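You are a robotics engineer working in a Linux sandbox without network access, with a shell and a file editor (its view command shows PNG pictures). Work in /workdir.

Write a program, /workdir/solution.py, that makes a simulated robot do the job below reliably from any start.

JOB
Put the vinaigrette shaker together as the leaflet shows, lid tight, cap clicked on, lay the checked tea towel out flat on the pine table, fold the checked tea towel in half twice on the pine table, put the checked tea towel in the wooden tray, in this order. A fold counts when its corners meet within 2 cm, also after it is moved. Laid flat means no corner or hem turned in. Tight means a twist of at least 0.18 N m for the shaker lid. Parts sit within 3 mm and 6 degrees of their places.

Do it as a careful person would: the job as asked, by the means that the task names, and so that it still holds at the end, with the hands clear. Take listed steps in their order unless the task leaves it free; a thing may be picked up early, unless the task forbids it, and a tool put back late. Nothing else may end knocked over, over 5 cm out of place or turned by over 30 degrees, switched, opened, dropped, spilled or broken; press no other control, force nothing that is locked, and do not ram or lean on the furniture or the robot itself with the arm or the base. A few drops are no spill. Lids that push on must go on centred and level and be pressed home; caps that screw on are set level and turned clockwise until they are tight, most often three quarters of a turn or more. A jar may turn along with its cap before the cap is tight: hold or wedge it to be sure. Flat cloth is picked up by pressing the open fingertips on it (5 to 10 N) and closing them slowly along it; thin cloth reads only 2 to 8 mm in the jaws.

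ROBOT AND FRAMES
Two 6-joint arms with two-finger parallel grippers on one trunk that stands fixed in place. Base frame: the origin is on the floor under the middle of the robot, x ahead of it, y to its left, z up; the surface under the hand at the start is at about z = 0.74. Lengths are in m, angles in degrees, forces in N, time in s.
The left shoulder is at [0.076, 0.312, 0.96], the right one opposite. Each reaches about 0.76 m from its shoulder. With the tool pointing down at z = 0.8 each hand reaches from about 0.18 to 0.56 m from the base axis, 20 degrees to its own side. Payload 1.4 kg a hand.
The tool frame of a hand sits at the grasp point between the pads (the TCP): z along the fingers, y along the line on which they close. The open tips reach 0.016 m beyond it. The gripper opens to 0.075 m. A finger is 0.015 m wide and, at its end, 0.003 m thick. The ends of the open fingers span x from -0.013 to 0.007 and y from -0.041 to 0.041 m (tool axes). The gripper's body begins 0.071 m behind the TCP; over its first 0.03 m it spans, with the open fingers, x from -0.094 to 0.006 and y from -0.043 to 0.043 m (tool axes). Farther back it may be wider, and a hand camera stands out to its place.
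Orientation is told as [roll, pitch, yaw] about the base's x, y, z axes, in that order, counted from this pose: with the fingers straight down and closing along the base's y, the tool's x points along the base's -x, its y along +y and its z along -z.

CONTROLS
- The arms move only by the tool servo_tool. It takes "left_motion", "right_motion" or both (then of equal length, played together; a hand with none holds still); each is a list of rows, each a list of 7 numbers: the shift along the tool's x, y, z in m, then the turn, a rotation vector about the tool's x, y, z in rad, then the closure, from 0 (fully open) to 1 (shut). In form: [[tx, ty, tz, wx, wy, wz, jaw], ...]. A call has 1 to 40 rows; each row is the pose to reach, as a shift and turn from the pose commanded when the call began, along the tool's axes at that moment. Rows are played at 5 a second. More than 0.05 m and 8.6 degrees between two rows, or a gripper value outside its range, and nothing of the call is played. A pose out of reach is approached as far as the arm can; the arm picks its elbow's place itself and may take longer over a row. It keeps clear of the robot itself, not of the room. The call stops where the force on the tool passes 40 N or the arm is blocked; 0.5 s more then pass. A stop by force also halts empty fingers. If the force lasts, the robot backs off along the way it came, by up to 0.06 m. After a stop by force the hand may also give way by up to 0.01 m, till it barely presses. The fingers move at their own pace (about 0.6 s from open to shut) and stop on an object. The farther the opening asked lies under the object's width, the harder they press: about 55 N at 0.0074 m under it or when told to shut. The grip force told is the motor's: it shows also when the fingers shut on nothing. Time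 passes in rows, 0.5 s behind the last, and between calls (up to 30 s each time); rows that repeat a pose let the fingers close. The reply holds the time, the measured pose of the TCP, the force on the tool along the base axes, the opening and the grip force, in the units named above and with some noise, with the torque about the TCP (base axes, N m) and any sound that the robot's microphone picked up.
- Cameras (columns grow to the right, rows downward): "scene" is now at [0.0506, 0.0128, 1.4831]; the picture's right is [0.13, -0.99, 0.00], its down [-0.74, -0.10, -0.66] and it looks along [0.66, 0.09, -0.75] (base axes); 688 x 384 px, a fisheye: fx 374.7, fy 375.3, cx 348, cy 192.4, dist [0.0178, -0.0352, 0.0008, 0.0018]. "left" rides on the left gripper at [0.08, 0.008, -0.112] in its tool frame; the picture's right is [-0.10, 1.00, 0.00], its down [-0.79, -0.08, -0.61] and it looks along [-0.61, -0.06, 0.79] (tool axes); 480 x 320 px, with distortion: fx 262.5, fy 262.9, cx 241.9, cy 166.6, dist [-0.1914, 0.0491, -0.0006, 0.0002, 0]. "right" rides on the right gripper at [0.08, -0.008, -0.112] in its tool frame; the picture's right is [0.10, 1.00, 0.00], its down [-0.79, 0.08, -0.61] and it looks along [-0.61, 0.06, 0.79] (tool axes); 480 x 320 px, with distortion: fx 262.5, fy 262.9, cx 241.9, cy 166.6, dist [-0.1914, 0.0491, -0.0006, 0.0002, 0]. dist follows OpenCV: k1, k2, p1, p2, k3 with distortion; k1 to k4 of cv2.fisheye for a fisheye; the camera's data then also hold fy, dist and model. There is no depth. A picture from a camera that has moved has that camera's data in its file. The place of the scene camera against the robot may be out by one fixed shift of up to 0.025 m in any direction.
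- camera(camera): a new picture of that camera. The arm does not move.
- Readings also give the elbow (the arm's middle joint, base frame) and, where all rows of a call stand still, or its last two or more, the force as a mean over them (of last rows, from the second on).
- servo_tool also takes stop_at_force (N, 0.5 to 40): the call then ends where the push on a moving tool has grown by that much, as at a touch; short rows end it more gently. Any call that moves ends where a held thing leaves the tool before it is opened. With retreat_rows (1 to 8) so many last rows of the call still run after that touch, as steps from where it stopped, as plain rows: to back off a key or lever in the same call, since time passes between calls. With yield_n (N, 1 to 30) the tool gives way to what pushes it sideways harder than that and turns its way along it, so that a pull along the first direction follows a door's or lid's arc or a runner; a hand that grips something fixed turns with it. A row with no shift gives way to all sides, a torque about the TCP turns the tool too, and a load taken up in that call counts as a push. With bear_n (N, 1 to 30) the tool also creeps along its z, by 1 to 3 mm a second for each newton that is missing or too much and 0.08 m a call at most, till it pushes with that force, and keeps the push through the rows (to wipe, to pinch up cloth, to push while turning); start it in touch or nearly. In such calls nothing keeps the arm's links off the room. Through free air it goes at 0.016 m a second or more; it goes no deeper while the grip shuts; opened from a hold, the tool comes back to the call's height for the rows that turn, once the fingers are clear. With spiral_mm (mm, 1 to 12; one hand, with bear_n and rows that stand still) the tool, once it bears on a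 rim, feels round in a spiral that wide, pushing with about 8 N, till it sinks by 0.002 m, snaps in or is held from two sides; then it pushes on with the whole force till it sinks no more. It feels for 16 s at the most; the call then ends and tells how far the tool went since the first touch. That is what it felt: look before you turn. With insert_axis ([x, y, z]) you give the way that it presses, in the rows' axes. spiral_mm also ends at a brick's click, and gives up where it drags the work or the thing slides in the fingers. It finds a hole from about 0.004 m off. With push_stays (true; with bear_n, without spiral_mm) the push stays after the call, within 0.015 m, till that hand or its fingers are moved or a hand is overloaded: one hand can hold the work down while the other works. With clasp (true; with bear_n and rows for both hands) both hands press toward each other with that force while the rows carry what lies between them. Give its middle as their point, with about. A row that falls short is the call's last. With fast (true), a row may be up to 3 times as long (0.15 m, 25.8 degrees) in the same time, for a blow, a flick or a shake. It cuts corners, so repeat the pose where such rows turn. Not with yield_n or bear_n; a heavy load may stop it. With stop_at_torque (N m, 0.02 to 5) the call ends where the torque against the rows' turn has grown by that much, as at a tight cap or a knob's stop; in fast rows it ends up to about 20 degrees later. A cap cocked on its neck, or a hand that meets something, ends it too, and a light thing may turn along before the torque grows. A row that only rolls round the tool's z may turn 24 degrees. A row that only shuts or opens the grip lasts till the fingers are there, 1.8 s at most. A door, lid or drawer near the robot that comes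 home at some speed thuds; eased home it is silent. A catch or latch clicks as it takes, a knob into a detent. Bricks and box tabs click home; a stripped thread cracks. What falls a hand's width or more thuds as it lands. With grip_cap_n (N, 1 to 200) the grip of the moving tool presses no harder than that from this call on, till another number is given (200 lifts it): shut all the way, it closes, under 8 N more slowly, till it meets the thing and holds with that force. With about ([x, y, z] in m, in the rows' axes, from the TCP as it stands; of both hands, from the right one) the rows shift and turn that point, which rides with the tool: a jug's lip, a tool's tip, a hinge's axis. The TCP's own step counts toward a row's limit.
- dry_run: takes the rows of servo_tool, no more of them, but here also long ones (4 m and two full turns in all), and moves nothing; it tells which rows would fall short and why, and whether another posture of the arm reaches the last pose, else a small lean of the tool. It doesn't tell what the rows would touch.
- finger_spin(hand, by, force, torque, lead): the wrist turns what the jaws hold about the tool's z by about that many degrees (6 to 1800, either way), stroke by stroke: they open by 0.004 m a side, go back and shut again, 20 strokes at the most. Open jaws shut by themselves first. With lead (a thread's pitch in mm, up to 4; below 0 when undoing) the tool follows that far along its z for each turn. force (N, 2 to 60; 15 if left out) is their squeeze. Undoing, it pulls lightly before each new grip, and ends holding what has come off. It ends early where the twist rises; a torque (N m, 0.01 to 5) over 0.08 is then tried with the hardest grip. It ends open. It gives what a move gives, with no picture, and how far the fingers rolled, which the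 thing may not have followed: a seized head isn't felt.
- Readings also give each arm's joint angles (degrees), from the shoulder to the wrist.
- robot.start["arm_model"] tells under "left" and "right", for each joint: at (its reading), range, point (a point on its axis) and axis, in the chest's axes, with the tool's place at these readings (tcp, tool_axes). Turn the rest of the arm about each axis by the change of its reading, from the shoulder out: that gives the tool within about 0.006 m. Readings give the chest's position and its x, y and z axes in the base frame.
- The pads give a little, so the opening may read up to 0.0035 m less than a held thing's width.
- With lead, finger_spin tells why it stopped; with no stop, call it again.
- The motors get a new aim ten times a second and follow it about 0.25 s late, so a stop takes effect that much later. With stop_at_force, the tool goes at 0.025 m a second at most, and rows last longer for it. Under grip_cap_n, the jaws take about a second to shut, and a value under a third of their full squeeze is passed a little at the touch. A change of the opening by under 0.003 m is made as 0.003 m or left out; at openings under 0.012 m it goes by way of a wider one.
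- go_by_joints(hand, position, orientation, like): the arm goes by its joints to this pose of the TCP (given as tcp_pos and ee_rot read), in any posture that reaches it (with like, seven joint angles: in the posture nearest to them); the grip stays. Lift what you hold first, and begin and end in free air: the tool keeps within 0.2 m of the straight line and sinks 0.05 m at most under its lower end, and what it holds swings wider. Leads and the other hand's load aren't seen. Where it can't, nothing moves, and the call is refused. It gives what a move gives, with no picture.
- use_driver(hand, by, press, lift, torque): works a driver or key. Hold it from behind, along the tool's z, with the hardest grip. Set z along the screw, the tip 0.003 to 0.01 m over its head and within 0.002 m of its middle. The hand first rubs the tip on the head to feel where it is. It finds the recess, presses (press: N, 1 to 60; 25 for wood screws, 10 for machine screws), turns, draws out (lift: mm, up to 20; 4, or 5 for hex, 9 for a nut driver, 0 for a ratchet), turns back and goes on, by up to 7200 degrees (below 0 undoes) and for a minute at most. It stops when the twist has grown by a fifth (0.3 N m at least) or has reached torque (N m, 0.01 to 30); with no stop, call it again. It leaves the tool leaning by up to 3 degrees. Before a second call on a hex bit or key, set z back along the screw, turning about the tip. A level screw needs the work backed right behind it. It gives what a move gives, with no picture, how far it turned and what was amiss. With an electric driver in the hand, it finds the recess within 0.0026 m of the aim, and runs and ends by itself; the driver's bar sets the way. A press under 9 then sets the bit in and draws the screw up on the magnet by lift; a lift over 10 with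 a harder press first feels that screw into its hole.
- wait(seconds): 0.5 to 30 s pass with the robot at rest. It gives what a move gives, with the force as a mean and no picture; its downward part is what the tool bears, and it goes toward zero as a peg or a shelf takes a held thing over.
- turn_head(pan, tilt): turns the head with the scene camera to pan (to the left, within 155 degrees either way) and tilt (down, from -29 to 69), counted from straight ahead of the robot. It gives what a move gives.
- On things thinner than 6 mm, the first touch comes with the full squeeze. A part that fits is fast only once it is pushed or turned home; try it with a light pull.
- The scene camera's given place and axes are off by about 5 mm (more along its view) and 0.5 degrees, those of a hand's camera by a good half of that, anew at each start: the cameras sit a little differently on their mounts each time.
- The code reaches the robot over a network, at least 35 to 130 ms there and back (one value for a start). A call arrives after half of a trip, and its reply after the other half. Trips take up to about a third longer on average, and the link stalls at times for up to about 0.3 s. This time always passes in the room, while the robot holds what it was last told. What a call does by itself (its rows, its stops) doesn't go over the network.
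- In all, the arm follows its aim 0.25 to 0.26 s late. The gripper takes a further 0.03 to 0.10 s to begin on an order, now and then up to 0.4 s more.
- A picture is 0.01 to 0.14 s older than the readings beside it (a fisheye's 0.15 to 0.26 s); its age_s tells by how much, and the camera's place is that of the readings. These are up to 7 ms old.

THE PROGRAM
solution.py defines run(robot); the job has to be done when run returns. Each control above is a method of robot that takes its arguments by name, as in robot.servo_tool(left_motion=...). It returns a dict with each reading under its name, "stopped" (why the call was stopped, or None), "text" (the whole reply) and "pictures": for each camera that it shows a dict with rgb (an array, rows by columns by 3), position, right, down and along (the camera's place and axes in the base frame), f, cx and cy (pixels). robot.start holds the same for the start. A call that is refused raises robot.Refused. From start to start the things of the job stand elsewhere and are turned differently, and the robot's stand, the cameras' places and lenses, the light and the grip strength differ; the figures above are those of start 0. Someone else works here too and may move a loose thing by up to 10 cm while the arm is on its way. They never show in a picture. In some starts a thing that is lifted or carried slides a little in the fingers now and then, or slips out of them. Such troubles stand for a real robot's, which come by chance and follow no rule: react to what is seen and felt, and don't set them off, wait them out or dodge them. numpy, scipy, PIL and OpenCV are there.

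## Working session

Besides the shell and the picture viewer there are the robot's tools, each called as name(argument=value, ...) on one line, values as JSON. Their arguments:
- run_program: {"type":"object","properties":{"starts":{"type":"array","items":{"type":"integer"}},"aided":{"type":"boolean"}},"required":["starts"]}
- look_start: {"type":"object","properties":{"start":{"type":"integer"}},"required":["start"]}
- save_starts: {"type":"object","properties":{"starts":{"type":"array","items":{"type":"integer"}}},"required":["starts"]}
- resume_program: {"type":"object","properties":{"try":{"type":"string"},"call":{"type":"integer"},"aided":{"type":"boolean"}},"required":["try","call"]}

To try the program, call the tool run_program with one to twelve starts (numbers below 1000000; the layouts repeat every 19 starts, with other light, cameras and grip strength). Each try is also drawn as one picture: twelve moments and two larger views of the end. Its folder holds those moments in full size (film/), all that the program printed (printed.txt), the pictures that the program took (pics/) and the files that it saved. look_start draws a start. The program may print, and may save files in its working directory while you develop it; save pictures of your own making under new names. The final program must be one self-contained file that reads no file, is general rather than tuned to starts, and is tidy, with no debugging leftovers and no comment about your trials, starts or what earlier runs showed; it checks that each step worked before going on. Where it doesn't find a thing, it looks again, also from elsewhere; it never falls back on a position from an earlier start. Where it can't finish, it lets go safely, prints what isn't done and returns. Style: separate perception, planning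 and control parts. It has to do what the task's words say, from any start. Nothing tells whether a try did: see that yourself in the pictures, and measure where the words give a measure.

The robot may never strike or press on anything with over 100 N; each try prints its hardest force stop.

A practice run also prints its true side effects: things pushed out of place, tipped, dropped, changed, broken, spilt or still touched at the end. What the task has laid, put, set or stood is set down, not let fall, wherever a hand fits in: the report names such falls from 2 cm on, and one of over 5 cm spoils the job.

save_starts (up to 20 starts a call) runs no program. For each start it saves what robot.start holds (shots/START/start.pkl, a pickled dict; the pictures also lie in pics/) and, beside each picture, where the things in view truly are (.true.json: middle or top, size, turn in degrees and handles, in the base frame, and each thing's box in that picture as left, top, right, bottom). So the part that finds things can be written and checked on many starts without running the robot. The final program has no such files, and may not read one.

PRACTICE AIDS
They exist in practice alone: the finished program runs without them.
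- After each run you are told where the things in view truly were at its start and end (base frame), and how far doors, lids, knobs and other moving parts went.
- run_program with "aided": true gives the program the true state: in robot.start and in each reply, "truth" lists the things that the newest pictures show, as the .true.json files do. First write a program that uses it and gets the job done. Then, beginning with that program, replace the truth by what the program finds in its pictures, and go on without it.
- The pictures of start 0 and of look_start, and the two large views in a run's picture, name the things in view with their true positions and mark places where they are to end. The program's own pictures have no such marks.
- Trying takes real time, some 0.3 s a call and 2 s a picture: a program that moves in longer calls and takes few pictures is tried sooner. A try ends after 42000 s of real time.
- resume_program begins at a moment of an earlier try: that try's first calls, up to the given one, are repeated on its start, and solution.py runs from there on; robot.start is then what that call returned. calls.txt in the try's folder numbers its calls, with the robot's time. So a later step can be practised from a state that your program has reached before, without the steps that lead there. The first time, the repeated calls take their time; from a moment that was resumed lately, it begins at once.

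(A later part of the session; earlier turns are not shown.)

View /workdir/view/a.png

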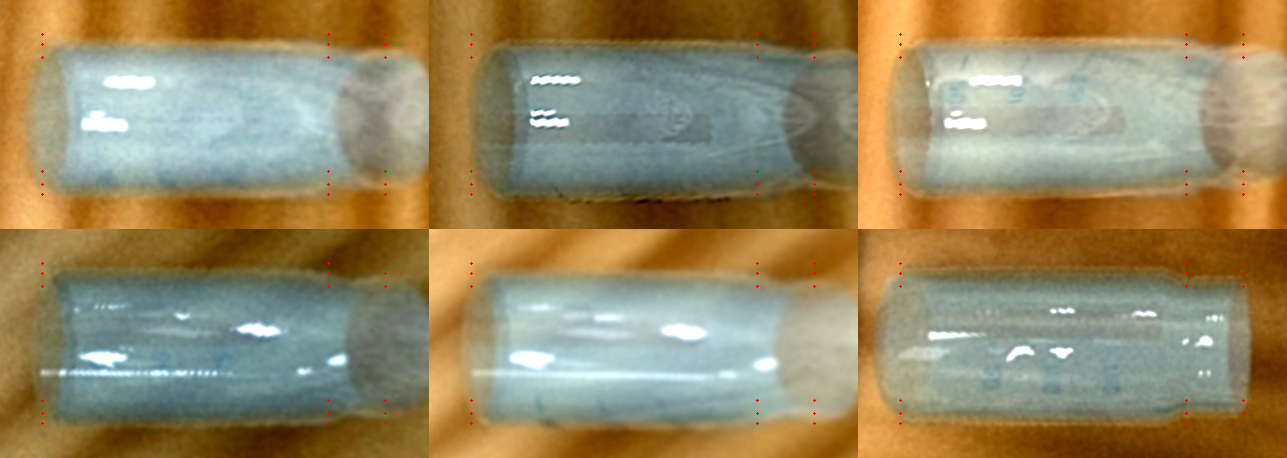

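```bash
cd /workdir/dev; python3 - <<'E'
from ed import *
cut('24_parts.py','    """A round part. Rings','    name: str','''    """A round part. Rings are (radius, height over its foot). A contour is a cue and the solids,
    each spanned by rings, inside whose joint outline that cue is high."""
''')
cut('24_parts.py','BOTTLE_RINGS =','def ring_points','''BOTTLE = Kind("bottle", ((0.028, 0.0), (0.028, 0.092), (0.0245, 0.1), (0.0245, 0.12)),
              (("glass", ((0.026, 0.002), (0.026, 0.092)), ((0.0225, 0.1), (0.0225, 0.12))),))
LID = Kind("lid", ((0.0295, 0.0), (0.0295, 0.021), (0.0095, 0.029), (0.0095, 0.038)),
           (("teal", ((0.0295, 0.0), (0.0295, 0.021), (0.0095, 0.038))), ("hole", ((0.006, 0.038),))))
STRAINER = Kind("strainer", ((0.019, 0.0), (0.0245, 0.008), (0.0245, 0.014)),
                (("light", ((0.0245, 0.014),)), ("hole", ((0.0027, 0.014),))))
CAP = Kind("cap", ((0.0135, 0.0), (0.0135, 0.017)), (("light", ((0.0135, 0.017),)),))


''')
cut('24_parts.py','def fit_part','def support_under','''def joint_outline(view, pose, solids):
    """Like outline_of, less the points that another of the solids covers."""
    outlines, kept = [outline_of(view, pose, rings) for rings in solids], []
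    for outline in outlines:
        free = np.ones(len(outline[0]), bool)
        for _, pixels, normals in (other for other in outlines if other is not outline):
            free &= ((outline[1][:, None] - pixels) * normals).sum(-1).max(1) > 0
        kept.append([column[free] for column in outline])
    return [np.vstack(columns) for columns in zip(*kept)]


def fit_part(part, shots, spread, reaches=(9, 6, 4, 3, 2), rests_on=None):
    """Moves a part until its contours lie on the edges in the Cues `shots`.

    spread: how far it may shift (mm) along and turn (degrees) about its own axes. Each of
    several pictures may also slide by a pixel or two, for what the calibration has left.
    Returns the part and the share of its visible contours that the pictures bear out.
    """
    kind, middle = part.kind, UP * part.kind.height / 2
    spread = vec(spread, [1.5 if len(shots) > 1 else 1e-3] * 2 * len(shots))

    def posed(x):
        turn = rotation(vec(x[3:5], 0))
        return part.pose.then(Pose(x[:3] / 1000 + middle - turn @ middle, turn))

    def priors(x):
        if rests_on is None:
            return x / spread
        return vec(x / spread, (posed(x).to_base(ring_points(kind.rings))[:, 2].min() - rests_on) / 0.0004)

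    def misses(x):
        pose, slides = posed(x), x[5:].reshape(-1, 2)
        return np.concatenate([((shots[k].view.project(pose.to_base(points)) + slides[k] - found) * normals).sum(1)
                               for k, points, found, normals in edges])

    x = np.zeros(len(spread))
    for reach in reaches:
        edges, visible = [], 0
        for (k, shot), (cue, *solids) in itertools.product(enumerate(shots), kind.contours):
            points, pixels, normals = joint_outline(shot.view, posed(x), solids)
            pixels = pixels + x[5:].reshape(-1, 2)[k]
            offsets, falls = steepest_fall(shot.images[cue], pixels, normals, min(reach, 3) if cue == "hole" else reach)
            found = pixels + normals * offsets[:, None]
            seen = shot.view.shows(found) & (sample(shot.blind[cue].astype(np.float32), found) < 0.1)
            good = seen & (falls > 0.12)
            if good.any():
                edges.append((k, points[good], found[good], normals[good]))
            visible += seen.sum()
        if sum(len(edge[1]) for edge in edges) < 8:
            return part, 0.0
        x = robust_fit(misses, priors, x, spread, max(reach / 4, 0.5), weight=0.6)
    return Part(kind, posed(x)), np.exp(-(misses(x) / 1.5) ** 2).sum() / max(visible, 20)


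''')
E
cat > p11.py <<'E'
from data import *
from scipy.optimize import minimize
KS=dict(zip((NAMES[1],NAMES[2],NAMES[3],NAMES[0]),(STRAINER,LID,CAP,BOTTLE)))
which=sys.argv[1]; i=[k.name for k in KS.values()].index(which); n=list(KS)[i]; K=KS[n]
D=[]
for s,board,V,arms in datasets():
    T=V[0].truth; t=T['wooden tray']; vs=V[13+2*i:15+2*i] if s>=29 else [V[-4+i]]
    if not vs or vs[0].fisheye: continue
    lay=Layout(V[0],board,Slab(vec(t['centre'][:2]),t['yaw']+90,TRAY_SIZE)); g=vec(board.centre-T['prep board']['centre'][:2],0)
    if which=='bottle': vs=vs+[V[7],V[8]]
    for v in vs:
        t=v.truth[n]
        if t['tilt'] not in (0,90): continue
        p=part_at(K,vec(t['centre'])+g,UP if t['tilt']==0 else heading(t['yaw']-90)); D.append((Cues(v,lay),p))
mk={'lid':(lambda a:(("teal",((a[0],a[1]),(a[2],a[3]),(0.009,0.038))),("hole",((a[4],a[5]),))),[.0285,0.001,.0285,.021,.006,.038]),
 'strainer':(lambda a:(("light",((a[0],0.014),)),("hole",((a[1],a[2]),))),[.0245,.0027,.014]),
 'cap':(lambda a:(("light",((a[0],0.017),)),),[.0135]),
 'bottle':(lambda a:(("glass",((a[0],a[1]),(a[2],a[3])),((a[4],0.1),(a[4],a[5]))),),[.026,.002,.026,.092,.0225,.12])}[which]
def ev(a,reaches=(3,2)):
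    k=replace(K,contours=mk[0](a)); R=[fit_part(Part(k,p.pose),[c],vec(4,4,0.3,.1,.1) if p.tilt<9 else vec(2,2,4,1,1),reaches) for c,p in D]; return R
a=vec(mk[1]); R=ev(a,(6,4,3,2)); D=[(c,r[0]) for (c,_),r in zip(D,R) if r[1]>0.2]; best=np.mean([r[1] for r in ev(a)]); print(len(D),best)
for step in (0.001,0.0005,0.00025):
    for rep in range(2):
        for j in range(len(a)):
            for sg in (1,-1):
                while True:
                    b=a.copy(); b[j]+=sg*step; sc=np.mean([r[1] for r in ev(b,(2,))])
                    if sc>best+1e-3: a,best=b,sc
                    else: break
print(which,(a*1000).round(2),best)
E
(python3 p11.py lid; python3 p11.py cap; python3 p11.py strainer) & python3 p11.py bottle; wait
```

```text
23 0.7988812208409393
lid [27.5   1.25 28.5  23.5   5.25 36.  ] 0.9136875329133555
24 0.8267490710699469
cap [13.] 0.9509737261336074
55 0.6354118134018371
bottle [ 27.   -1.   27.   94.   25.5 117. ] 0.770968802073539
21 0.8930382323958113
strainer [24.25  2.2  14.5 ] 0.964632759526217
```

```bash
cd /workdir/dev; python3 - <<'E'
from ed import *
cut('24_parts.py','BOTTLE = Kind','def ring_points','''BOTTLE = Kind("bottle", ((0.028, 0.0), (0.028, 0.092), (0.0245, 0.1), (0.0245, 0.12)),
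              (("glass", ((0.027, 0.0), (0.027, 0.094)), ((0.0235, 0.1), (0.0235, 0.12))), ("line", ((0.024, 0.12),))))
LID = Kind("lid", ((0.0295, 0.0), (0.0295, 0.023), (0.0095, 0.029), (0.0095, 0.038)),
           (("teal", ((0.0277, 0.001), (0.0285, 0.0235), (0.009, 0.038))), ("hole", ((0.0053, 0.0365),))))
STRAINER = Kind("strainer", ((0.019, 0.0), (0.0245, 0.008), (0.0245, 0.014)),
                (("light", ((0.0243, 0.014),)), ("hole", ((0.0023, 0.014),))))
CAP = Kind("cap", ((0.0135, 0.0), (0.0135, 0.017)), (("light", ((0.013, 0.017),)),))


''')
sub('24_parts.py','''        self.images = {"teal": teal, "light": light * 3, "hole": -np.log(light + 0.05), "glass": np.clip(glass, -0.3, 1.3)}
''','''        line = cv2.morphologyEx(np.log(colours.image[..., 2] + 10), cv2.MORPH_TOPHAT, disc(3))
        self.images = {"teal": teal, "light": light * 3, "hole": -np.log(light + 0.05),
                       "glass": np.clip(glass, -0.3, 1.3), "line": line * 3}
''')
sub('/workdir/dev/p11.py','''((a[4],0.1),(a[4],a[5]))),),[.026,.002,.026,.092,.0225,.12]''','''((a[4],0.1),(a[4],0.12))),("line",((a[5],a[6]),))),[.027,.0,.027,.094,.0235,.024,.12]''')
sub('/workdir/dev/p9.py','''for cue,rings in k.contours:
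                for q in outline_of(v,p.pose,rings)[1]''','''for cue,*rings in k.contours:
                for q in joint_outline(v,p.pose,rings)[1]''')
sub('/workdir/dev/p9.py','ims.append((i,im))','if i==3: ims+=[(0,crop(v,p.middle,0.15,220)[0]),(1,im),(2,crop(type("V",(),dict(project=v.project,focal=v.focal,pose=v.pose,rgb=np.clip(np.dstack([shots[s%2].images["line"]*400]*3),0,255).astype(np.uint8))),p.middle,0.15,220)[0])]')
E
python3 p11.py bottle & python3 p9.py; wait
```

```text
29 | str [-0 1 -1] 11/17 s94 | lid [-0 1 -0] 0/0 s96 | cap [-0 1 1] 0/0 s99 | bot [2 2 1] 0/0 s62
30 | str [-0 0 -2] 13/19 s92 | lid [ 1 1 -0] 0/0 s94 | cap [-0 1 0] 0/0 s95 | bot [ 2 3 -0] 0/0 s48
31 | str [ 1 1 -0] 0/0 s96 | lid [ 1 2 -0] 0/0 s95 | cap [-1 1 -0] 20/21 s97 | -
32 | str [-0 0 -2] 13/20 s92 | lid [-0 0 0] 0/0 s92 | cap [-1 -0 1] 0/0 s98 | bot [-1 -1 1] 0/0 s56
33 | str [ 2 1 -0] 0/0 s98 | lid [1 1 0] 0/0 s94 | cap [ 1 -1 1] 0/0 s99 | bot [7 2 1] 0/0 s52
34 | str [-0 1 -0] 0/0 s96 | lid [ 0 1 -0] 0/0 s94 | cap [-1 -0 1] 0/0 s98 | -
35 | str [ 0 2 -0] 0/0 s96 | lid [1 1 0] 11/10 s96 | cap [0 0 0] 0/0 s97 | bot [0 3 1] 0/0 s65
36 | str [ 1 2 -0] 0/0 s97 | lid [ 0 1 -0] 0/0 s95 | cap [0 1 0] 0/0 s97 | bot [ 3 2 -1] 87/90 s40
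37 | str [ 1 2 -0] 0/0 s99 | lid [ 0 1 -0] 0/0 s93 | cap [-0 -1 1] 0/0 s99 | bot [2 2 0] 0/0 s55
55 0.5773638554558195
bottle [ 27.     0.    27.    94.    24.75  25.25 118.  ] 0.6523506084060369
```

View /workdir/view/a.png

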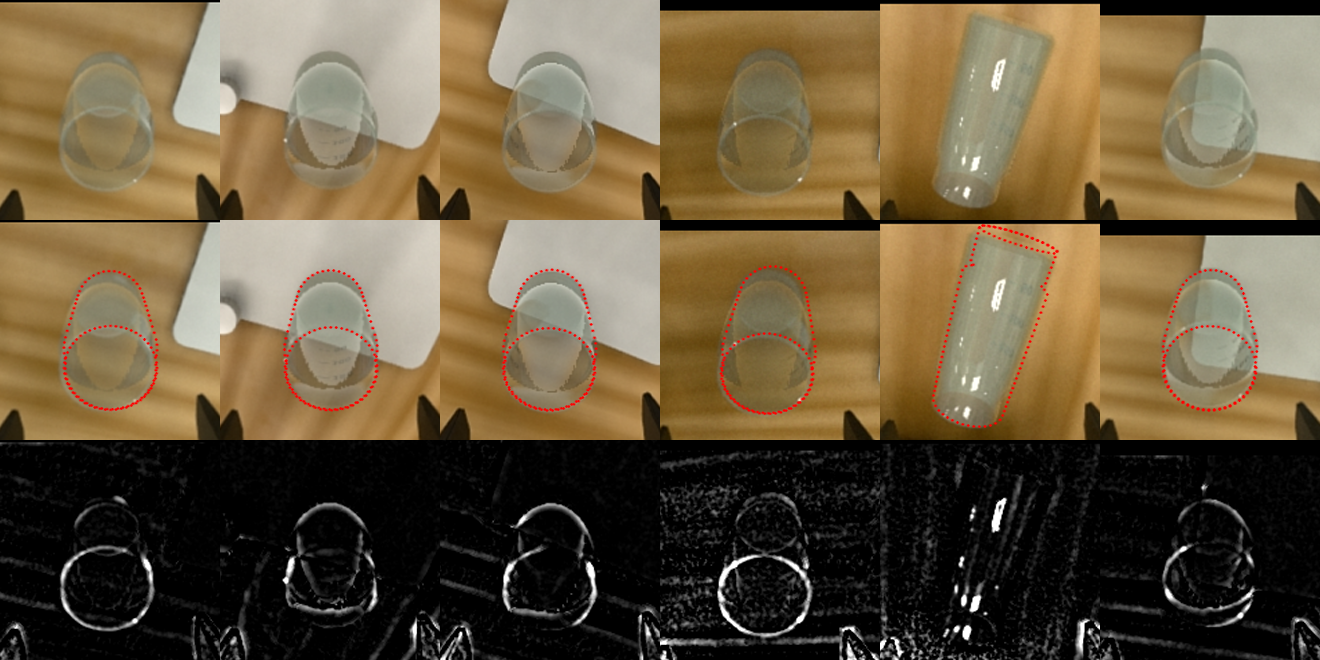

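```bash
cd /workdir/dev; python3 - <<'E'
from ed import *
sub('24_parts.py','((0.0235, 0.1), (0.0235, 0.12))), ("line", ((0.024, 0.12),))))','((0.024, 0.1), (0.024, 0.119))), ("line", ((0.025, 0.119),))))')
E
cat > x7.py <<'E'
def body(robot):
    rig=Rig(robot); park(rig); L=rig.left; first=True
    def ok(P):
        nonlocal first
        o=L.chain.forward(L.aim).inverse(); rows=[]
        for Q in (Pose(vec(0.3,P.p[1],0.93),P.R),Pose(vec(0.3,P.p[1],P.p[2]),P.R),P):
            d=o.then(Q); rows.append(vec(d.p,np.radians(rotvec_of(d.R)),0.3).tolist())
        r=robot.robot.dry_run(left_motion=rows)
        bad='short' in r['text'] and 'none' not in r['text'].lower()[:60]
        if first: print({k:v for k,v in r.items() if k!='pictures'})
        first=False; return r['text']
    good=ok(Pose(vec(0.3,0.15,0.76),tool_axes(0))); first=True; ok(Pose(vec(0.15,0.15,0.76),tool_axes(0)))
    for y in (0.12,):
      for yaw,lean,tow in ((0,0,0),(-45,0,0),(-90,0,0),(45,0,0),(0,-15,0),(-45,-15,0),(-90,-15,0),(0,-30,0),(-90,-30,0),(-135,0,0)):
        lo,hi=0.12,0.28
        for k in range(5):
            m=(lo+hi)/2; t=ok(Pose(vec(m,y,0.758),tool_axes(yaw,lean,tow)))
            if t[:25]==good[:25]: hi=m
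            else: lo=m; why=t
        print(y,yaw,lean,round(hi,3),round(L.margin(Pose(vec(hi,y,0.758),tool_axes(yaw,lean,tow)))),'body' in why)
E
python3 build.py x7.py
```

```text
(no output)
```

run_program(starts=[20], aided=true)

```text
start 20: the program ran to its end; ended at 8 s after 53 calls; force stops 0; side effects: none; picture: runs/021_start20/film.png
truly, at the start (base frame, m): vinaigrette shaker middle [0.393, 0.081, 0.8], turned 98.0 degrees; strainer insert middle [0.446, 0.343, 0.754], turned -79.0 degrees; shaker lid middle [0.354, 0.296, 0.766], turned 171.0 degrees; spout cap middle [0.211, 0.14, 0.748], turned 157.0 degrees; checked tea towel middle [0.355, -0.118, 0.766], its own corners [[0.364, -0.182, 0.741], [0.237, -0.065, 0.741], [0.257, -0.157, 0.745], [0.544, -0.13, 0.741]], 17% lying open; pine table top [0.535, -0.1, 0.74], turned -90.0 degrees; linen tray top [0.325, -0.437, 0.745], turned -100.0 degrees; prep board middle [0.402, 0.265, 0.743], turned -97.0 degrees; wooden tray middle [0.325, -0.437, 0.755], turned -100.0 degrees
truly, at the end (base frame, m): vinaigrette shaker middle [0.393, 0.081, 0.8], turned 98.0 degrees; strainer insert middle [0.446, 0.343, 0.754], turned -79.0 degrees; shaker lid middle [0.354, 0.296, 0.766], turned 171.0 degrees; spout cap middle [0.211, 0.14, 0.748], turned 157.0 degrees; checked tea towel middle [0.355, -0.118, 0.766], its own corners [[0.364, -0.182, 0.741], [0.237, -0.065, 0.741], [0.257, -0.157, 0.745], [0.544, -0.13, 0.741]], 17% lying open; pine table top [0.535, -0.1, 0.74], turned -90.0 degrees; linen tray top [0.325, -0.437, 0.745], turned -100.0 degrees; wooden tray middle [0.325, -0.437, 0.755], turned -100.0 degrees; prep board middle [0.402, 0.265, 0.743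], turned -97.0 degrees
0.325, -0.437, 0.745], 'size': [0.223, 0.293], 'yaw': -100.0}, {'name': 'wooden tray', 'centre': [0.325, -0.437, 0.755], 'size': [0.235, 0.305, 0.03], 'yaw': -100.0, 'tilt': 0, 'foot_top_z': [0.74, 0.77]}, {'name': 'prep board', 'centre': [0.402, 0.265, 0.743], 'size': [0.17, 0.24, 0.007], 'yaw': -97.0, 'tilt': 0, 'foot_top_z': [0.74, 0.747]}]}
{'stopped': None, 'text': "left hand would fall short: row 3 (row 3: the arm would meet the robot's body; short by 0.019 m and 0.0 degrees; no clear posture reaches the last pose from here; it does with the tool turned by [0.0, 30.0, 0.0] degrees about the base axes)", 'left hand would fall short': "row 3 (row 3: the arm would meet the robot's body; short by 0.019 m and 0.0 degrees; no clear posture reaches the last pose from here; it does with the tool turned by [0.0, 30.0, 0.0] degrees about the base axes)", 'truth': [{'name': 'vinaigrette shaker', 'centre': [0.393, 0.081, 0.8], 'size': [0.056, 0.056, 0.12], 'yaw': 98.0, 'tilt': 0, 'foot_top_z': [0.74, 0.86]}, {'name': 'strainer insert', 'centre': [0.446, 0.343, 0.754], 'size': [0.049, 0.049, 0.014], 'yaw': -79.0, 'tilt': 0, 'foot_top_z': [0.747, 0.761]}, {'name': 'shaker lid', 'centre': [0.354, 0.296, 0.766], 'size': [0.059, 0.059, 0.038], 'yaw': 171.0, 'tilt': 0, 'foot_top_z': [0.747, 0.785]}, {'name': 'spout cap', 'centre': [0.211, 0.14, 0.748], 'size': [0.027, 0.027, 0.017], 'yaw': 157.0, 'tilt': 0, 'foot_top_z': [0.74, 0.757]}, {'name': 'checked tea towel', 'centre': [0.355, -0.118, 0.766], 'corners': [[0.239, -0.136, 0.743], [0.532, -0.173, 0.745], [0.544, -0.13, 0.741], [0.266, -0.046, 0.767]], 'top_z': 0.82, 'own_corners': [[0.364, -0.182, 0.741], [0.237, -0.065, 0.741], [0.257, -0.157, 0.745], [0.544, -0.13, 0.741]], 'lies_open': 0.17}, {'name':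 'pine table', 'top': [0.535, -0.1, 0.74], 'size': [1.29, 0.79], 'yaw': -90.0}, {'name': 'linen tray', 'top': [0.325, -0.437, 0.745], 'size': [0.223, 0.293], 'yaw': -100.0}, {'name': 'wooden tray', 'centre': [0.325, -0.437, 0.755], 'size': [0.235, 0.305, 0.03], 'yaw': -100.0, 'tilt': 0, 'foot_top_z': [0.74, 0.77]}, {'name': 'prep board', 'centre': [0.402, 0.265, 0.743], 'size': [0.17, 0.24, 0.007], 'yaw': -97.0, 'tilt': 0, 'foot_top_z': [0.74, 0.747]}]}
0.12 0 0 0.165 31 True
0.12 -45 0 0.21 42 True
0.12 -90 0 0.225 42 True
0.12 45 0 0.205 30 True
0.12 0 -15 0.16 40 True
0.12 -45 -15 0.195 50 True
0.12 -90 -15 0.21 50 True
0.12 0 -30 0.28 27 False
0.12 -90 -30 0.28 28 False
0.12 -135 0 0.27 33 True
real 12 calls 1
```

```bash
cd /workdir/dev; cat > src/30_planning.py <<'E'


# ======================================================================================
# Planning
# ======================================================================================

WIDEST = 0.075
OVERHEAD = 0.935
PLATFORM_FRONT, PLATFORM_TOP = 0.137, 0.89


def box_points(x, y, z):
    """Points all over the faces of a box, given its three ranges."""
    points = np.stack(np.meshgrid(*(np.linspace(*span, int((span[1] - span[0]) / 0.012) + 2) for span in (x, y, z))), -1)
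    inner = np.zeros(points.shape[:3], bool)
    inner[1:-1, 1:-1, 1:-1] = True
    return points[~inner]


BODY_POINTS = np.vstack([box_points((-0.095, 0.012), (-0.08, 0.08), (-0.16, -0.066)),
                         box_points((0.02, 0.095), (-0.022, 0.022), (-0.14, -0.097))])


def gripper_points(gap):
    """Points on the gripper, in the tool frame. Each finger is a wedge that widens backward."""
    fingers = []
    for z in np.arange(0.016, -0.066, -0.008):
        back = np.interp(z, (-0.065, -0.022, 0, 0.016), (-0.09, -0.04, -0.02, -0.009))
        for x in np.linspace(back, 0.006, int(-back / 0.009) + 2):
            fingers += [(x, side * (gap / 2 + out), z) for side in (-1, 1) for out in (0, 0.003 + 0.28 * (0.016 - z))]
    return np.vstack([fingers, BODY_POINTS])


class Room:
    """What a gripper has to keep clear of."""

    def __init__(self, layout, parts, heap=True):
        heights = layout.heights * (layout.heights > BOARD_HEIGHT)
        if heap:
            depth = WORKTOP.cell * ndimage.distance_transform_edt(layout.heap)
            heights = np.maximum(heights, np.minimum(2 * depth, 0.075))
        self.layout = layout
        points = np.vstack([WORKTOP.points(TABLE + heights)[heights > 0]] + [part.surface() for part in parts])
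        self.tree, self.plan = cKDTree(points), cKDTree(points[:, :2])

    def distance(self, points):
        """How far the nearest of the points is from anything but the table, up to 3 cm."""
        platform = np.maximum(points[:, 0] - PLATFORM_FRONT, points[:, 2] - PLATFORM_TOP)
        return min(self.tree.query(points, distance_upper_bound=0.03)[0].min(), platform.min(), 0.03)

    def clearance(self, pose, gap):
        """The same for a gripper. Its fingertips may come near the table, the rest of it not."""
        local = gripper_points(gap)
        points = pose.to_base(local)
        over = points[:, 2] - TABLE - BOARD_HEIGHT * (self.layout.board.distance(points) < 0)
        return min(self.distance(points), (over + 0.008 * (local[:, 2] > -0.01)).min())

    def elbow_room(self, places):
        """The level distance of places from the nearest thing."""
        return self.plan.query(np.asarray(places)[..., :2])[0]


def leant_into_reach(arm, pose, margin=5):
    """The pose, leant about its TCP no more than it takes for the arm to reach it; or None."""
    side = np.cross(heading(arm.outward(pose.p)), UP)
    for lean in sorted(range(-40, 80, 3), key=abs):
        leant = Pose(pose.p, rotation(side * (lean - 2 * (lean == 2) + (lean == -1))) @ pose.R)
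        if arm.margin(leant) > margin:
            return leant
    return None


def reaching(arm, point, yaw=None, lean=0.0):
    """A pose at a point, as near to this yaw and outward lean as the arm can do."""
    out = arm.outward(point)
    yaw = out if yaw is None else out + np.clip(wrap(yaw - out), -100, 100)
    pose = leant_into_reach(arm, Pose(vec(point), tool_axes(yaw, lean, out)))
    if pose is None:
        raise Trouble(f"the {arm.name} arm does not reach {np.round(point, 2)}")
    return pose


def overhead(arm, pose, height=OVERHEAD):
    """The pose, raised to a height at which the hand passes over everything."""
    raised = Pose(at_height(pose.p, max(pose.p[2], height)), pose.R)
    return leant_into_reach(arm, raised) or reaching(arm, raised.p)


def parking(arm):
    return Pose(vec(0.2, 0.5 * arm.side, 1.0), tool_axes(40 * arm.side, 10))


def board_viewpoints(arm, board):
    """Poses, high over the parts, from which a hand's camera sees the board in varied ways."""
    x, y = board.centre
    if arm.side > 0:
        places = [(0.24, y + 0.02, 0.94, 0), (x - 0.02, y + 0.09, 0.94, -80), (0.44, y - 0.02, 0.95, -110),
                  (x - 0.02, y - 0.09, 0.94, 75), (0.26, y - 0.17, 0.97, 40), (0.40, y - 0.2, 0.96, 70)]
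    else:
        places = [(0.23, y - 0.17, 0.96, 25), (0.26, y - 0.24, 0.94, 65), (0.36, y - 0.20, 0.95, 95),
                  (0.42, y - 0.27, 0.93, 125), (0.34, y - 0.36, 0.98, 90)]
    return [reaching(arm, vec(point), yaw) for *point, yaw in places]


def tray_viewpoints(arm, tray):
    x, y = tray.centre
    places = [(x + 0.02, y - 0.02, 0.95, 40), (x + 0.09, y, 0.96, -10), (x, y - 0.03, 0.95, -95)]
    return [reaching(arm, vec(point), yaw) for *point, yaw in places]


def search_viewpoints(arm, board, wide):
    """Poses from which the camera covers where the parts may be; `wide` gives other ones."""
    y = board.centre[1]
    if wide:
        places = [(0.3, y + 0.16, 1.0, 30), (0.48, y + 0.1, 0.97, -60), (0.5, y - 0.1, 0.97, 0),
                  (0.42, y - 0.27, 0.97, -30), (0.27, y - 0.25, 0.97, -100), (0.27, y - 0.05, 0.97, 60)]
    else:
        places = [(0.3, y + 0.05, 0.97, -60), (0.47, y, 0.96, -20), (0.45, y - 0.17, 0.96, -40), (0.3, y - 0.17, 0.97, 30)]
    return [reaching(arm, vec(point), yaw) for *point, yaw in places]


def close_viewpoints(arm, part, room):
    """Two poses from which the camera sees a part from close by and from different sides."""
    point = vec(np.clip(part.middle[0], 0.26, 0.5), part.middle[1], max(part.surface()[:, 2].max() + 0.07, 0.86))
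    poses = []
    for turn in (-45, 45):
        choices = [reaching(arm, point + UP * rise, arm.outward(point) + turn) for rise in (0, 0.04, 0.08)]
        poses.append(next((pose for pose in choices if room.clearance(pose, WIDEST) > 0.025), choices[-1]))
    return poses


@dataclass
class Grasp:
    """How a kind of part is taken: the TCP's height over its foot, and the squeeze."""
    height: float
    force: float


GRASPS = {BOTTLE: Grasp(0.105, 35), STRAINER: Grasp(0.0245, 20), LID: Grasp(0.02, 45), CAP: Grasp(0.02, 40)}


def gap_for(kind):
    return min(2 * kind.radius + 0.022, WIDEST)


def awkwardness(arm, pose, room, gap, rise=0.04):
    """The cost of a pose that is come at from above; infinite where it can't be used."""
    poses = (pose, pose.raised(rise))
    margin = min(arm.margin(each) for each in poses)
    clearance = min(room.clearance(each, gap) for each in poses) if margin > 3 else 0
    if clearance < 0.005:
        return math.inf
    roll = arm.joints_for(pose)[5]
    return 3 * max(1 - margin / 15, 0) + 4 * max(1 - clearance / 0.02, 0) + abs(roll) / 120


def best(options):
    """The choice of the cheapest (cost, choice), or None if none can be used."""
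    cost, choice = min(options, key=lambda option: option[0], default=(math.inf, None))
    return choice if cost < math.inf else None


def spun(pose, angle):
    return Pose(pose.p, pose.R @ rotation(UP * angle))


def plan_grasp(arm, part, room):
    """The tool's pose for taking a part that stands or leans, or None."""
    options, gap = [], gap_for(part.kind)
    for lean, spin in itertools.product((0, -10, 10, -20, 20, 30), range(0, 360, 15)):
        pose = spun(part.pose, spin).then(Pose(UP * GRASPS[part.kind].height, tool_axes(0, lean)))
        pose = pose.shifted(pose.R[:, 2] * 0.016 - part.axis * (pose.R[:, 2] @ part.axis) * 0.016
                            ).shifted(-2 * (pose.R[:, 2] - part.axis * (pose.R[:, 2] @ part.axis)) * 0.012)
        options.append((awkwardness(arm, pose, room, gap) + abs(lean) / 8 + 8 * abs(pose.R[2, 1]), pose))
    return best(options)


def plan_placing(arm, grip, goal, room, roll=None):
    """The tool's pose that puts a part, held at `grip` in the tool frame, in the place of `goal`.

    The part is round, so the tool may be anywhere about its axis: by choice at this wrist roll.
    """
    options = []
    for spin in range(0, 360, 5):
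        pose = spun(goal.pose, spin).then(grip.inverse())
        cost = awkwardness(arm, pose, room, gap_for(goal.kind))
        if roll is not None and cost < math.inf:
            cost += abs(arm.joints_for(pose)[5] - roll) / 8
        options.append((cost, pose))
    return best(options)


def free_places(arm, room, radius, clear):
    """Level places, in easy reach, for a foot of this radius, with their costs: `clear` off all else is best."""
    layout = room.layout
    points = Grid((0.27, 0.52), (-0.15, 0.55), 0.01).points(TABLE).reshape(-1, 3)
    edge, space = layout.board.distance(points), room.elbow_room(points)
    points[edge < 0, 2] += BOARD_HEIGHT
    reach = norm((points - arm.chain.base)[:, :2])
    usable = (abs(edge) > radius + 0.012) & (space > radius + 0.025) & (reach < 0.42) & (reach > 0.26)
    usable &= layout.at(points, grown(layout.bare, -22)) > 0
    costs = 40 * np.maximum(clear - space, 0) + 8 * abs(reach - 0.34)
    return points[usable], costs[usable]


def plan_site(arm, room, bottle):
    """Where to stand the bottle for the work: on the pine by choice, where its rim shows best."""
    points, costs = free_places(arm, room, BOTTLE.radius, 0.11)
    left_of_board = points[:, 1] > room.layout.board.centre[1]
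    costs = costs + 0.7 * (points[:, 2] > TABLE) + 0.7 * left_of_board + 2 * norm((points - bottle.middle)[:, :2])
    return best(zip(costs, points))


def plan_stand(arm, room):
    """Where the shaker is to end: on the board, away from where the towel will lie."""
    points, costs = free_places(arm, room, BOTTLE.radius, 0.11)
    return best(zip(costs + 2.0 * (points[:, 2] <= TABLE) + 30 * np.maximum(room.layout.board.centre[1] + 0.04 - points[:, 1], 0), points))


def standing(kind, foot):
    return Part(kind, Pose(vec(foot), np.eye(3)))


def lying_grasps(bottle, pitches, height):
    """Tool poses across a lying bottle; at a positive pitch the fingers point toward its foot."""
    for pitch, side in itertools.product(pitches, (0, 180)):
        way = bearing(-bottle.axis)
        yield pitch, Pose(bottle.at(height), tool_axes(way + side, pitch, way))


def plan_raising(arm, bottle, site, room):
    """A grasp on the lying bottle with which it can be stood on the site, or None."""
    options = []
    for pitch, pose in lying_grasps(bottle, range(30, 61, 10), 0.07):
        cost = awkwardness(arm, pose, room, WIDEST)
        if cost < math.inf and plan_placing(arm, pose.inverse().then(bottle.pose), standing(BOTTLE, site), room):
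            options.append((cost + abs(pitch - 50) / 20, pose))
    return best(options)


def plan_relaying(arm, bottle, site, room):
    """A grasp on the lying bottle, and the tool's pose that lays it where it can be raised."""
    grasps = sorted(((awkwardness(arm, pose, room, WIDEST) + abs(pitch) / 25, pose)
                     for pitch, pose in lying_grasps(bottle, range(-40, 41, 10), 0.06)), key=lambda option: option[0])
    points, costs = free_places(arm, room, 0.045, 0.1)
    for (cost, grasp), point in itertools.product(grasps[:3], points[np.argsort(costs)][:60:6]):
        for turn in (90, -90, 120, -120, 150, -150, 180) if cost < math.inf else ():
            turned = rotation(UP * (arm.outward(point) + turn - bearing(bottle.axis)))
            shift = point + UP * BOTTLE.radius - bottle.middle
            pose, laid = (each.turned(turned, bottle.middle).shifted(shift) for each in (grasp, bottle.pose))
            laid = Part(BOTTLE, laid)
            level = len({room.layout.board.distance(laid.at(height)) < 0.005 for height in (0, 0.06, 0.12)}) == 1
            if (level and room.distance(laid.surface()) > 0.015 and awkwardness(arm, pose, room, WIDEST) < 4
                    and plan_raising(arm, laid, site, room)):
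                return grasp, laid
    return None
E
python3 - <<'E'
from ed import *
sub('10_geometry.py','from scipy.spatial.transform','from scipy.spatial import cKDTree\nfrom scipy.spatial.transform')
sub('30_planning.py','''    for lean in sorted(range(-40, 80, 3), key=abs):
        leant = Pose(pose.p, rotation(side * (lean - 2 * (lean == 2) + (lean == -1))) @ pose.R)''','''    for lean in sorted(range(-39, 80, 3), key=abs):
        leant = Pose(pose.p, rotation(side * lean) @ pose.R)''')
cut('30_planning.py','        pose = spun(part.pose, spin).then(Pose(UP * GRASPS','        options.append((awk','''        tips = Pose(UP * (GRASPS[part.kind].height - 0.01), tool_axes(0, lean))
        pose = spun(part.pose, spin).then(tips.backed(0.01))
''')
cut('50_job.py','def reaching','def park(','')
cut('50_job.py','def viewpoints','def calibrate','')
sub('40_control.py','    WIDEST = 0.075\n','')
import re
for f in ('40_control.py','50_job.py'):
    s=open('src/'+f).read().replace('self.WIDEST','WIDEST').replace('Rig.WIDEST','WIDEST'); open('src/'+f,'w').write(s)
E
cat > q1.py <<'E'
from data import *
import time
KS=dict(zip(NAMES,(BOTTLE,STRAINER,LID,CAP)))
def desc(arm,P): return 'NONE' if P is None else f"y{bearing(-P.R[:,0]):.0f} l{angle_between(P.R[:,2],-UP):.0f} m{arm.margin(P):.0f}"
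for s,board,V,arms in datasets([int(a) for a in sys.argv[1:]]):
    t0=time.time(); T=V[0].truth; t=T['wooden tray']; lay=Layout(V[0],board,Slab(vec(t['centre'][:2]),t['yaw']+90,TRAY_SIZE)); L=arms[0]
    P={}
    for n,k in KS.items():
        t=T[n]; c=vec(t['centre']); ax=UP
        if t['tilt']>60: ax=heading(t['yaw']-90)
        elif t['tilt']: d=vec([board.distance(c+e*1e-3)-board.distance(c) for e in np.eye(3)]); ax=rotation(np.cross(UP,unit(d))*t['tilt'])@UP
        P[k]=part_at(k,c,ax)
    room=lambda *w:Room(lay,[p for k,p in P.items() if k not in w])
    site=plan_site(L,room(BOTTLE),P[BOTTLE]); o=f'{s} site {site} '
    if P[BOTTLE].tilt>60:
        g=plan_raising(L,P[BOTTLE],site,room(BOTTLE))
        if g is None:
            r=plan_relaying(L,P[BOTTLE],site,room(BOTTLE))
            if r is None: print(o,'NO RELAY'); continue
            o+=f'relay {desc(L,r[0])} to {r[1].middle[:2]} {bearing(r[1].axis):.0f} '; P[BOTTLE]=r[1]; g=plan_raising(L,P[BOTTLE],site,room(BOTTLE))
    else: g=plan_grasp(L,P[BOTTLE],room(BOTTLE))
    o+=f'B {desc(L,g)} > {desc(L,plan_placing(L,g.inverse().then(P[BOTTLE].pose),standing(BOTTLE,site),room(BOTTLE)))}'; P[BOTTLE]=standing(BOTTLE,site)
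    for k in (STRAINER,LID): o+=f' | {desc(L,plan_grasp(L,P[k],room(k)))}'; del P[k]
    st=plan_stand(L,room(BOTTLE)); P[BOTTLE]=standing(BOTTLE,st); o+=f' | stand {st} cap {desc(L,plan_grasp(L,P[CAP],room(CAP)))}'
    print(o,round(time.time()-t0,1))
E
python3 q1.py
```

```text
19 site [0.4  0.12 0.74] B y-15 l0 m39 > y-30 l0 m34 | y0 l12 m17 | y-0 l0 m51 | stand [0.4   0.29  0.747] cap y-90 l23 m48 0.8
20 site [0.35 0.12 0.74] B y-30 l0 m27 > y-35 l0 m35 | y-0 l0 m41 | y-0 l0 m55 | stand [0.4   0.3   0.747] cap y-45 l10 m49 0.8
21 site [0.32 0.09 0.74] relay y-7 l10 m18 to [0.32 0.08] 50 B y-130 l30 m18 > y-127 l60 m18 | y-0 l0 m55 | y15 l0 m35 | stand [0.4   0.34  0.747] cap y-15 l0 m55 1.0
22 site [0.41 0.12 0.74] B y-30 l0 m33 > y-25 l0 m33 | y-0 l0 m57 | y-0 l0 m40 | stand [0.4   0.29  0.747] cap y-30 l0 m52 0.9
23 site [0.28 0.04 0.74] relay y-1 l10 m19 to [0.29 0.05] 43 B y-137 l40 m15 > y29 l50 m23 | y15 l0 m57 | y-15 l0 m57 | stand [0.4   0.29  0.747] cap y-30 l0 m49 1.2
24 site [0.39 0.13 0.74] relay y-9 l20 m34 to [0.37 0.13] 61 B y-119 l40 m14 > y61 l50 m24 | y-0 l0 m49 | y90 l11 m51 | stand [0.41  0.33  0.747] cap y-30 l0 m52 1.1
25 site [0.36 0.14 0.74] relay y-51 l10 m32 to [0.37 0.44] 114 B y114 l40 m41 > y-26 l50 m18 | y-0 l0 m43 | y15 l0 m41 | stand [0.38  0.32  0.747] cap y-60 l0 m53 1.1
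26 site [0.31 0.07 0.74] B y-15 l0 m34 > y-45 l0 m39 | y-0 l0 m53 | y-15 l0 m44 | stand [0.38  0.31  0.747] cap y-105 l20 m46 0.8
27 site [0.37 0.13 0.74] relay y-51 l20 m36 to [0.36 0.11] 58 B y-122 l30 m17 > y64 l60 m27 | y-0 l0 m44 | y90 l13 m45 | stand [0.4   0.3   0.747] cap y-45 l0 m57 1.0
28 site [0.42 0.2  0.74] B y-90 l0 m23 > y-15 l0 m34 | y-0 l0 m45 | y-45 l13 m27 | stand [0.37  0.38  0.747] cap y-30 l0 m56 0.8
29 site [0.43 0.12 0.74] B y15 l0 m23 > y-25 l0 m27 | y90 l17 m51 | y-0 l0 m31 | stand [0.4   0.29  0.747] cap y-45 l0 m51 0.7
30 site [0.42 0.12 0.74] B y-15 l0 m37 > y-25 l0 m30 | y90 l19 m45 | y-0 l0 m48 | stand [0.4   0.29  0.747] cap y-30 l0 m53 0.8
31 site [0.27 0.06 0.74] B y-65 l40 m62 > y55 l50 m42 | y-0 l0 m41 | y15 l0 m40 | stand [0.4   0.29  0.747] cap y-90 l21 m39 0.7
32 site [0.44 0.22 0.74] B y-0 l0 m28 > y-10 l0 m27 | y90 l20 m32 | y30 l0 m53 | stand [0.39  0.39  0.747] cap y-30 l0 m55 0.9
33 site [0.39 0.4  0.74] B y-15 l0 m29 > y20 l0 m43 | y-0 l0 m56 | y-15 l0 m43 | stand [0.39  0.22  0.747] cap y-45 l0 m53 0.8
34 site [0.41 0.15 0.74] B y90 l0 m17 > y-20 l0 m30 | y15 l0 m43 | y15 l0 m47 | stand [0.4   0.32  0.747] cap y-30 l0 m57 0.8
35 site [ 0.27 -0.01  0.74] B y60 l0 m20 > y-55 l0 m29 | y-15 l0 m51 | y-0 l0 m31 | stand [0.41  0.19  0.747] cap y-30 l0 m49 0.8
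36 site [0.4  0.09 0.74] relay y-99 l0 m40 to [0.37 0.44] 114 B y114 l40 m39 > y-29 l50 m35 | y-0 l0 m45 | y-0 l0 m51 | stand [0.43  0.29  0.747] cap y-30 l0 m54 1.1
37 site [0.37 0.02 0.74] B y-105 l0 m23 > y-90 l0 m23 | y30 l0 m34 | y-15 l0 m55 | stand [0.38  0.19  0.747] cap y-75 l0 m32 0.8
```

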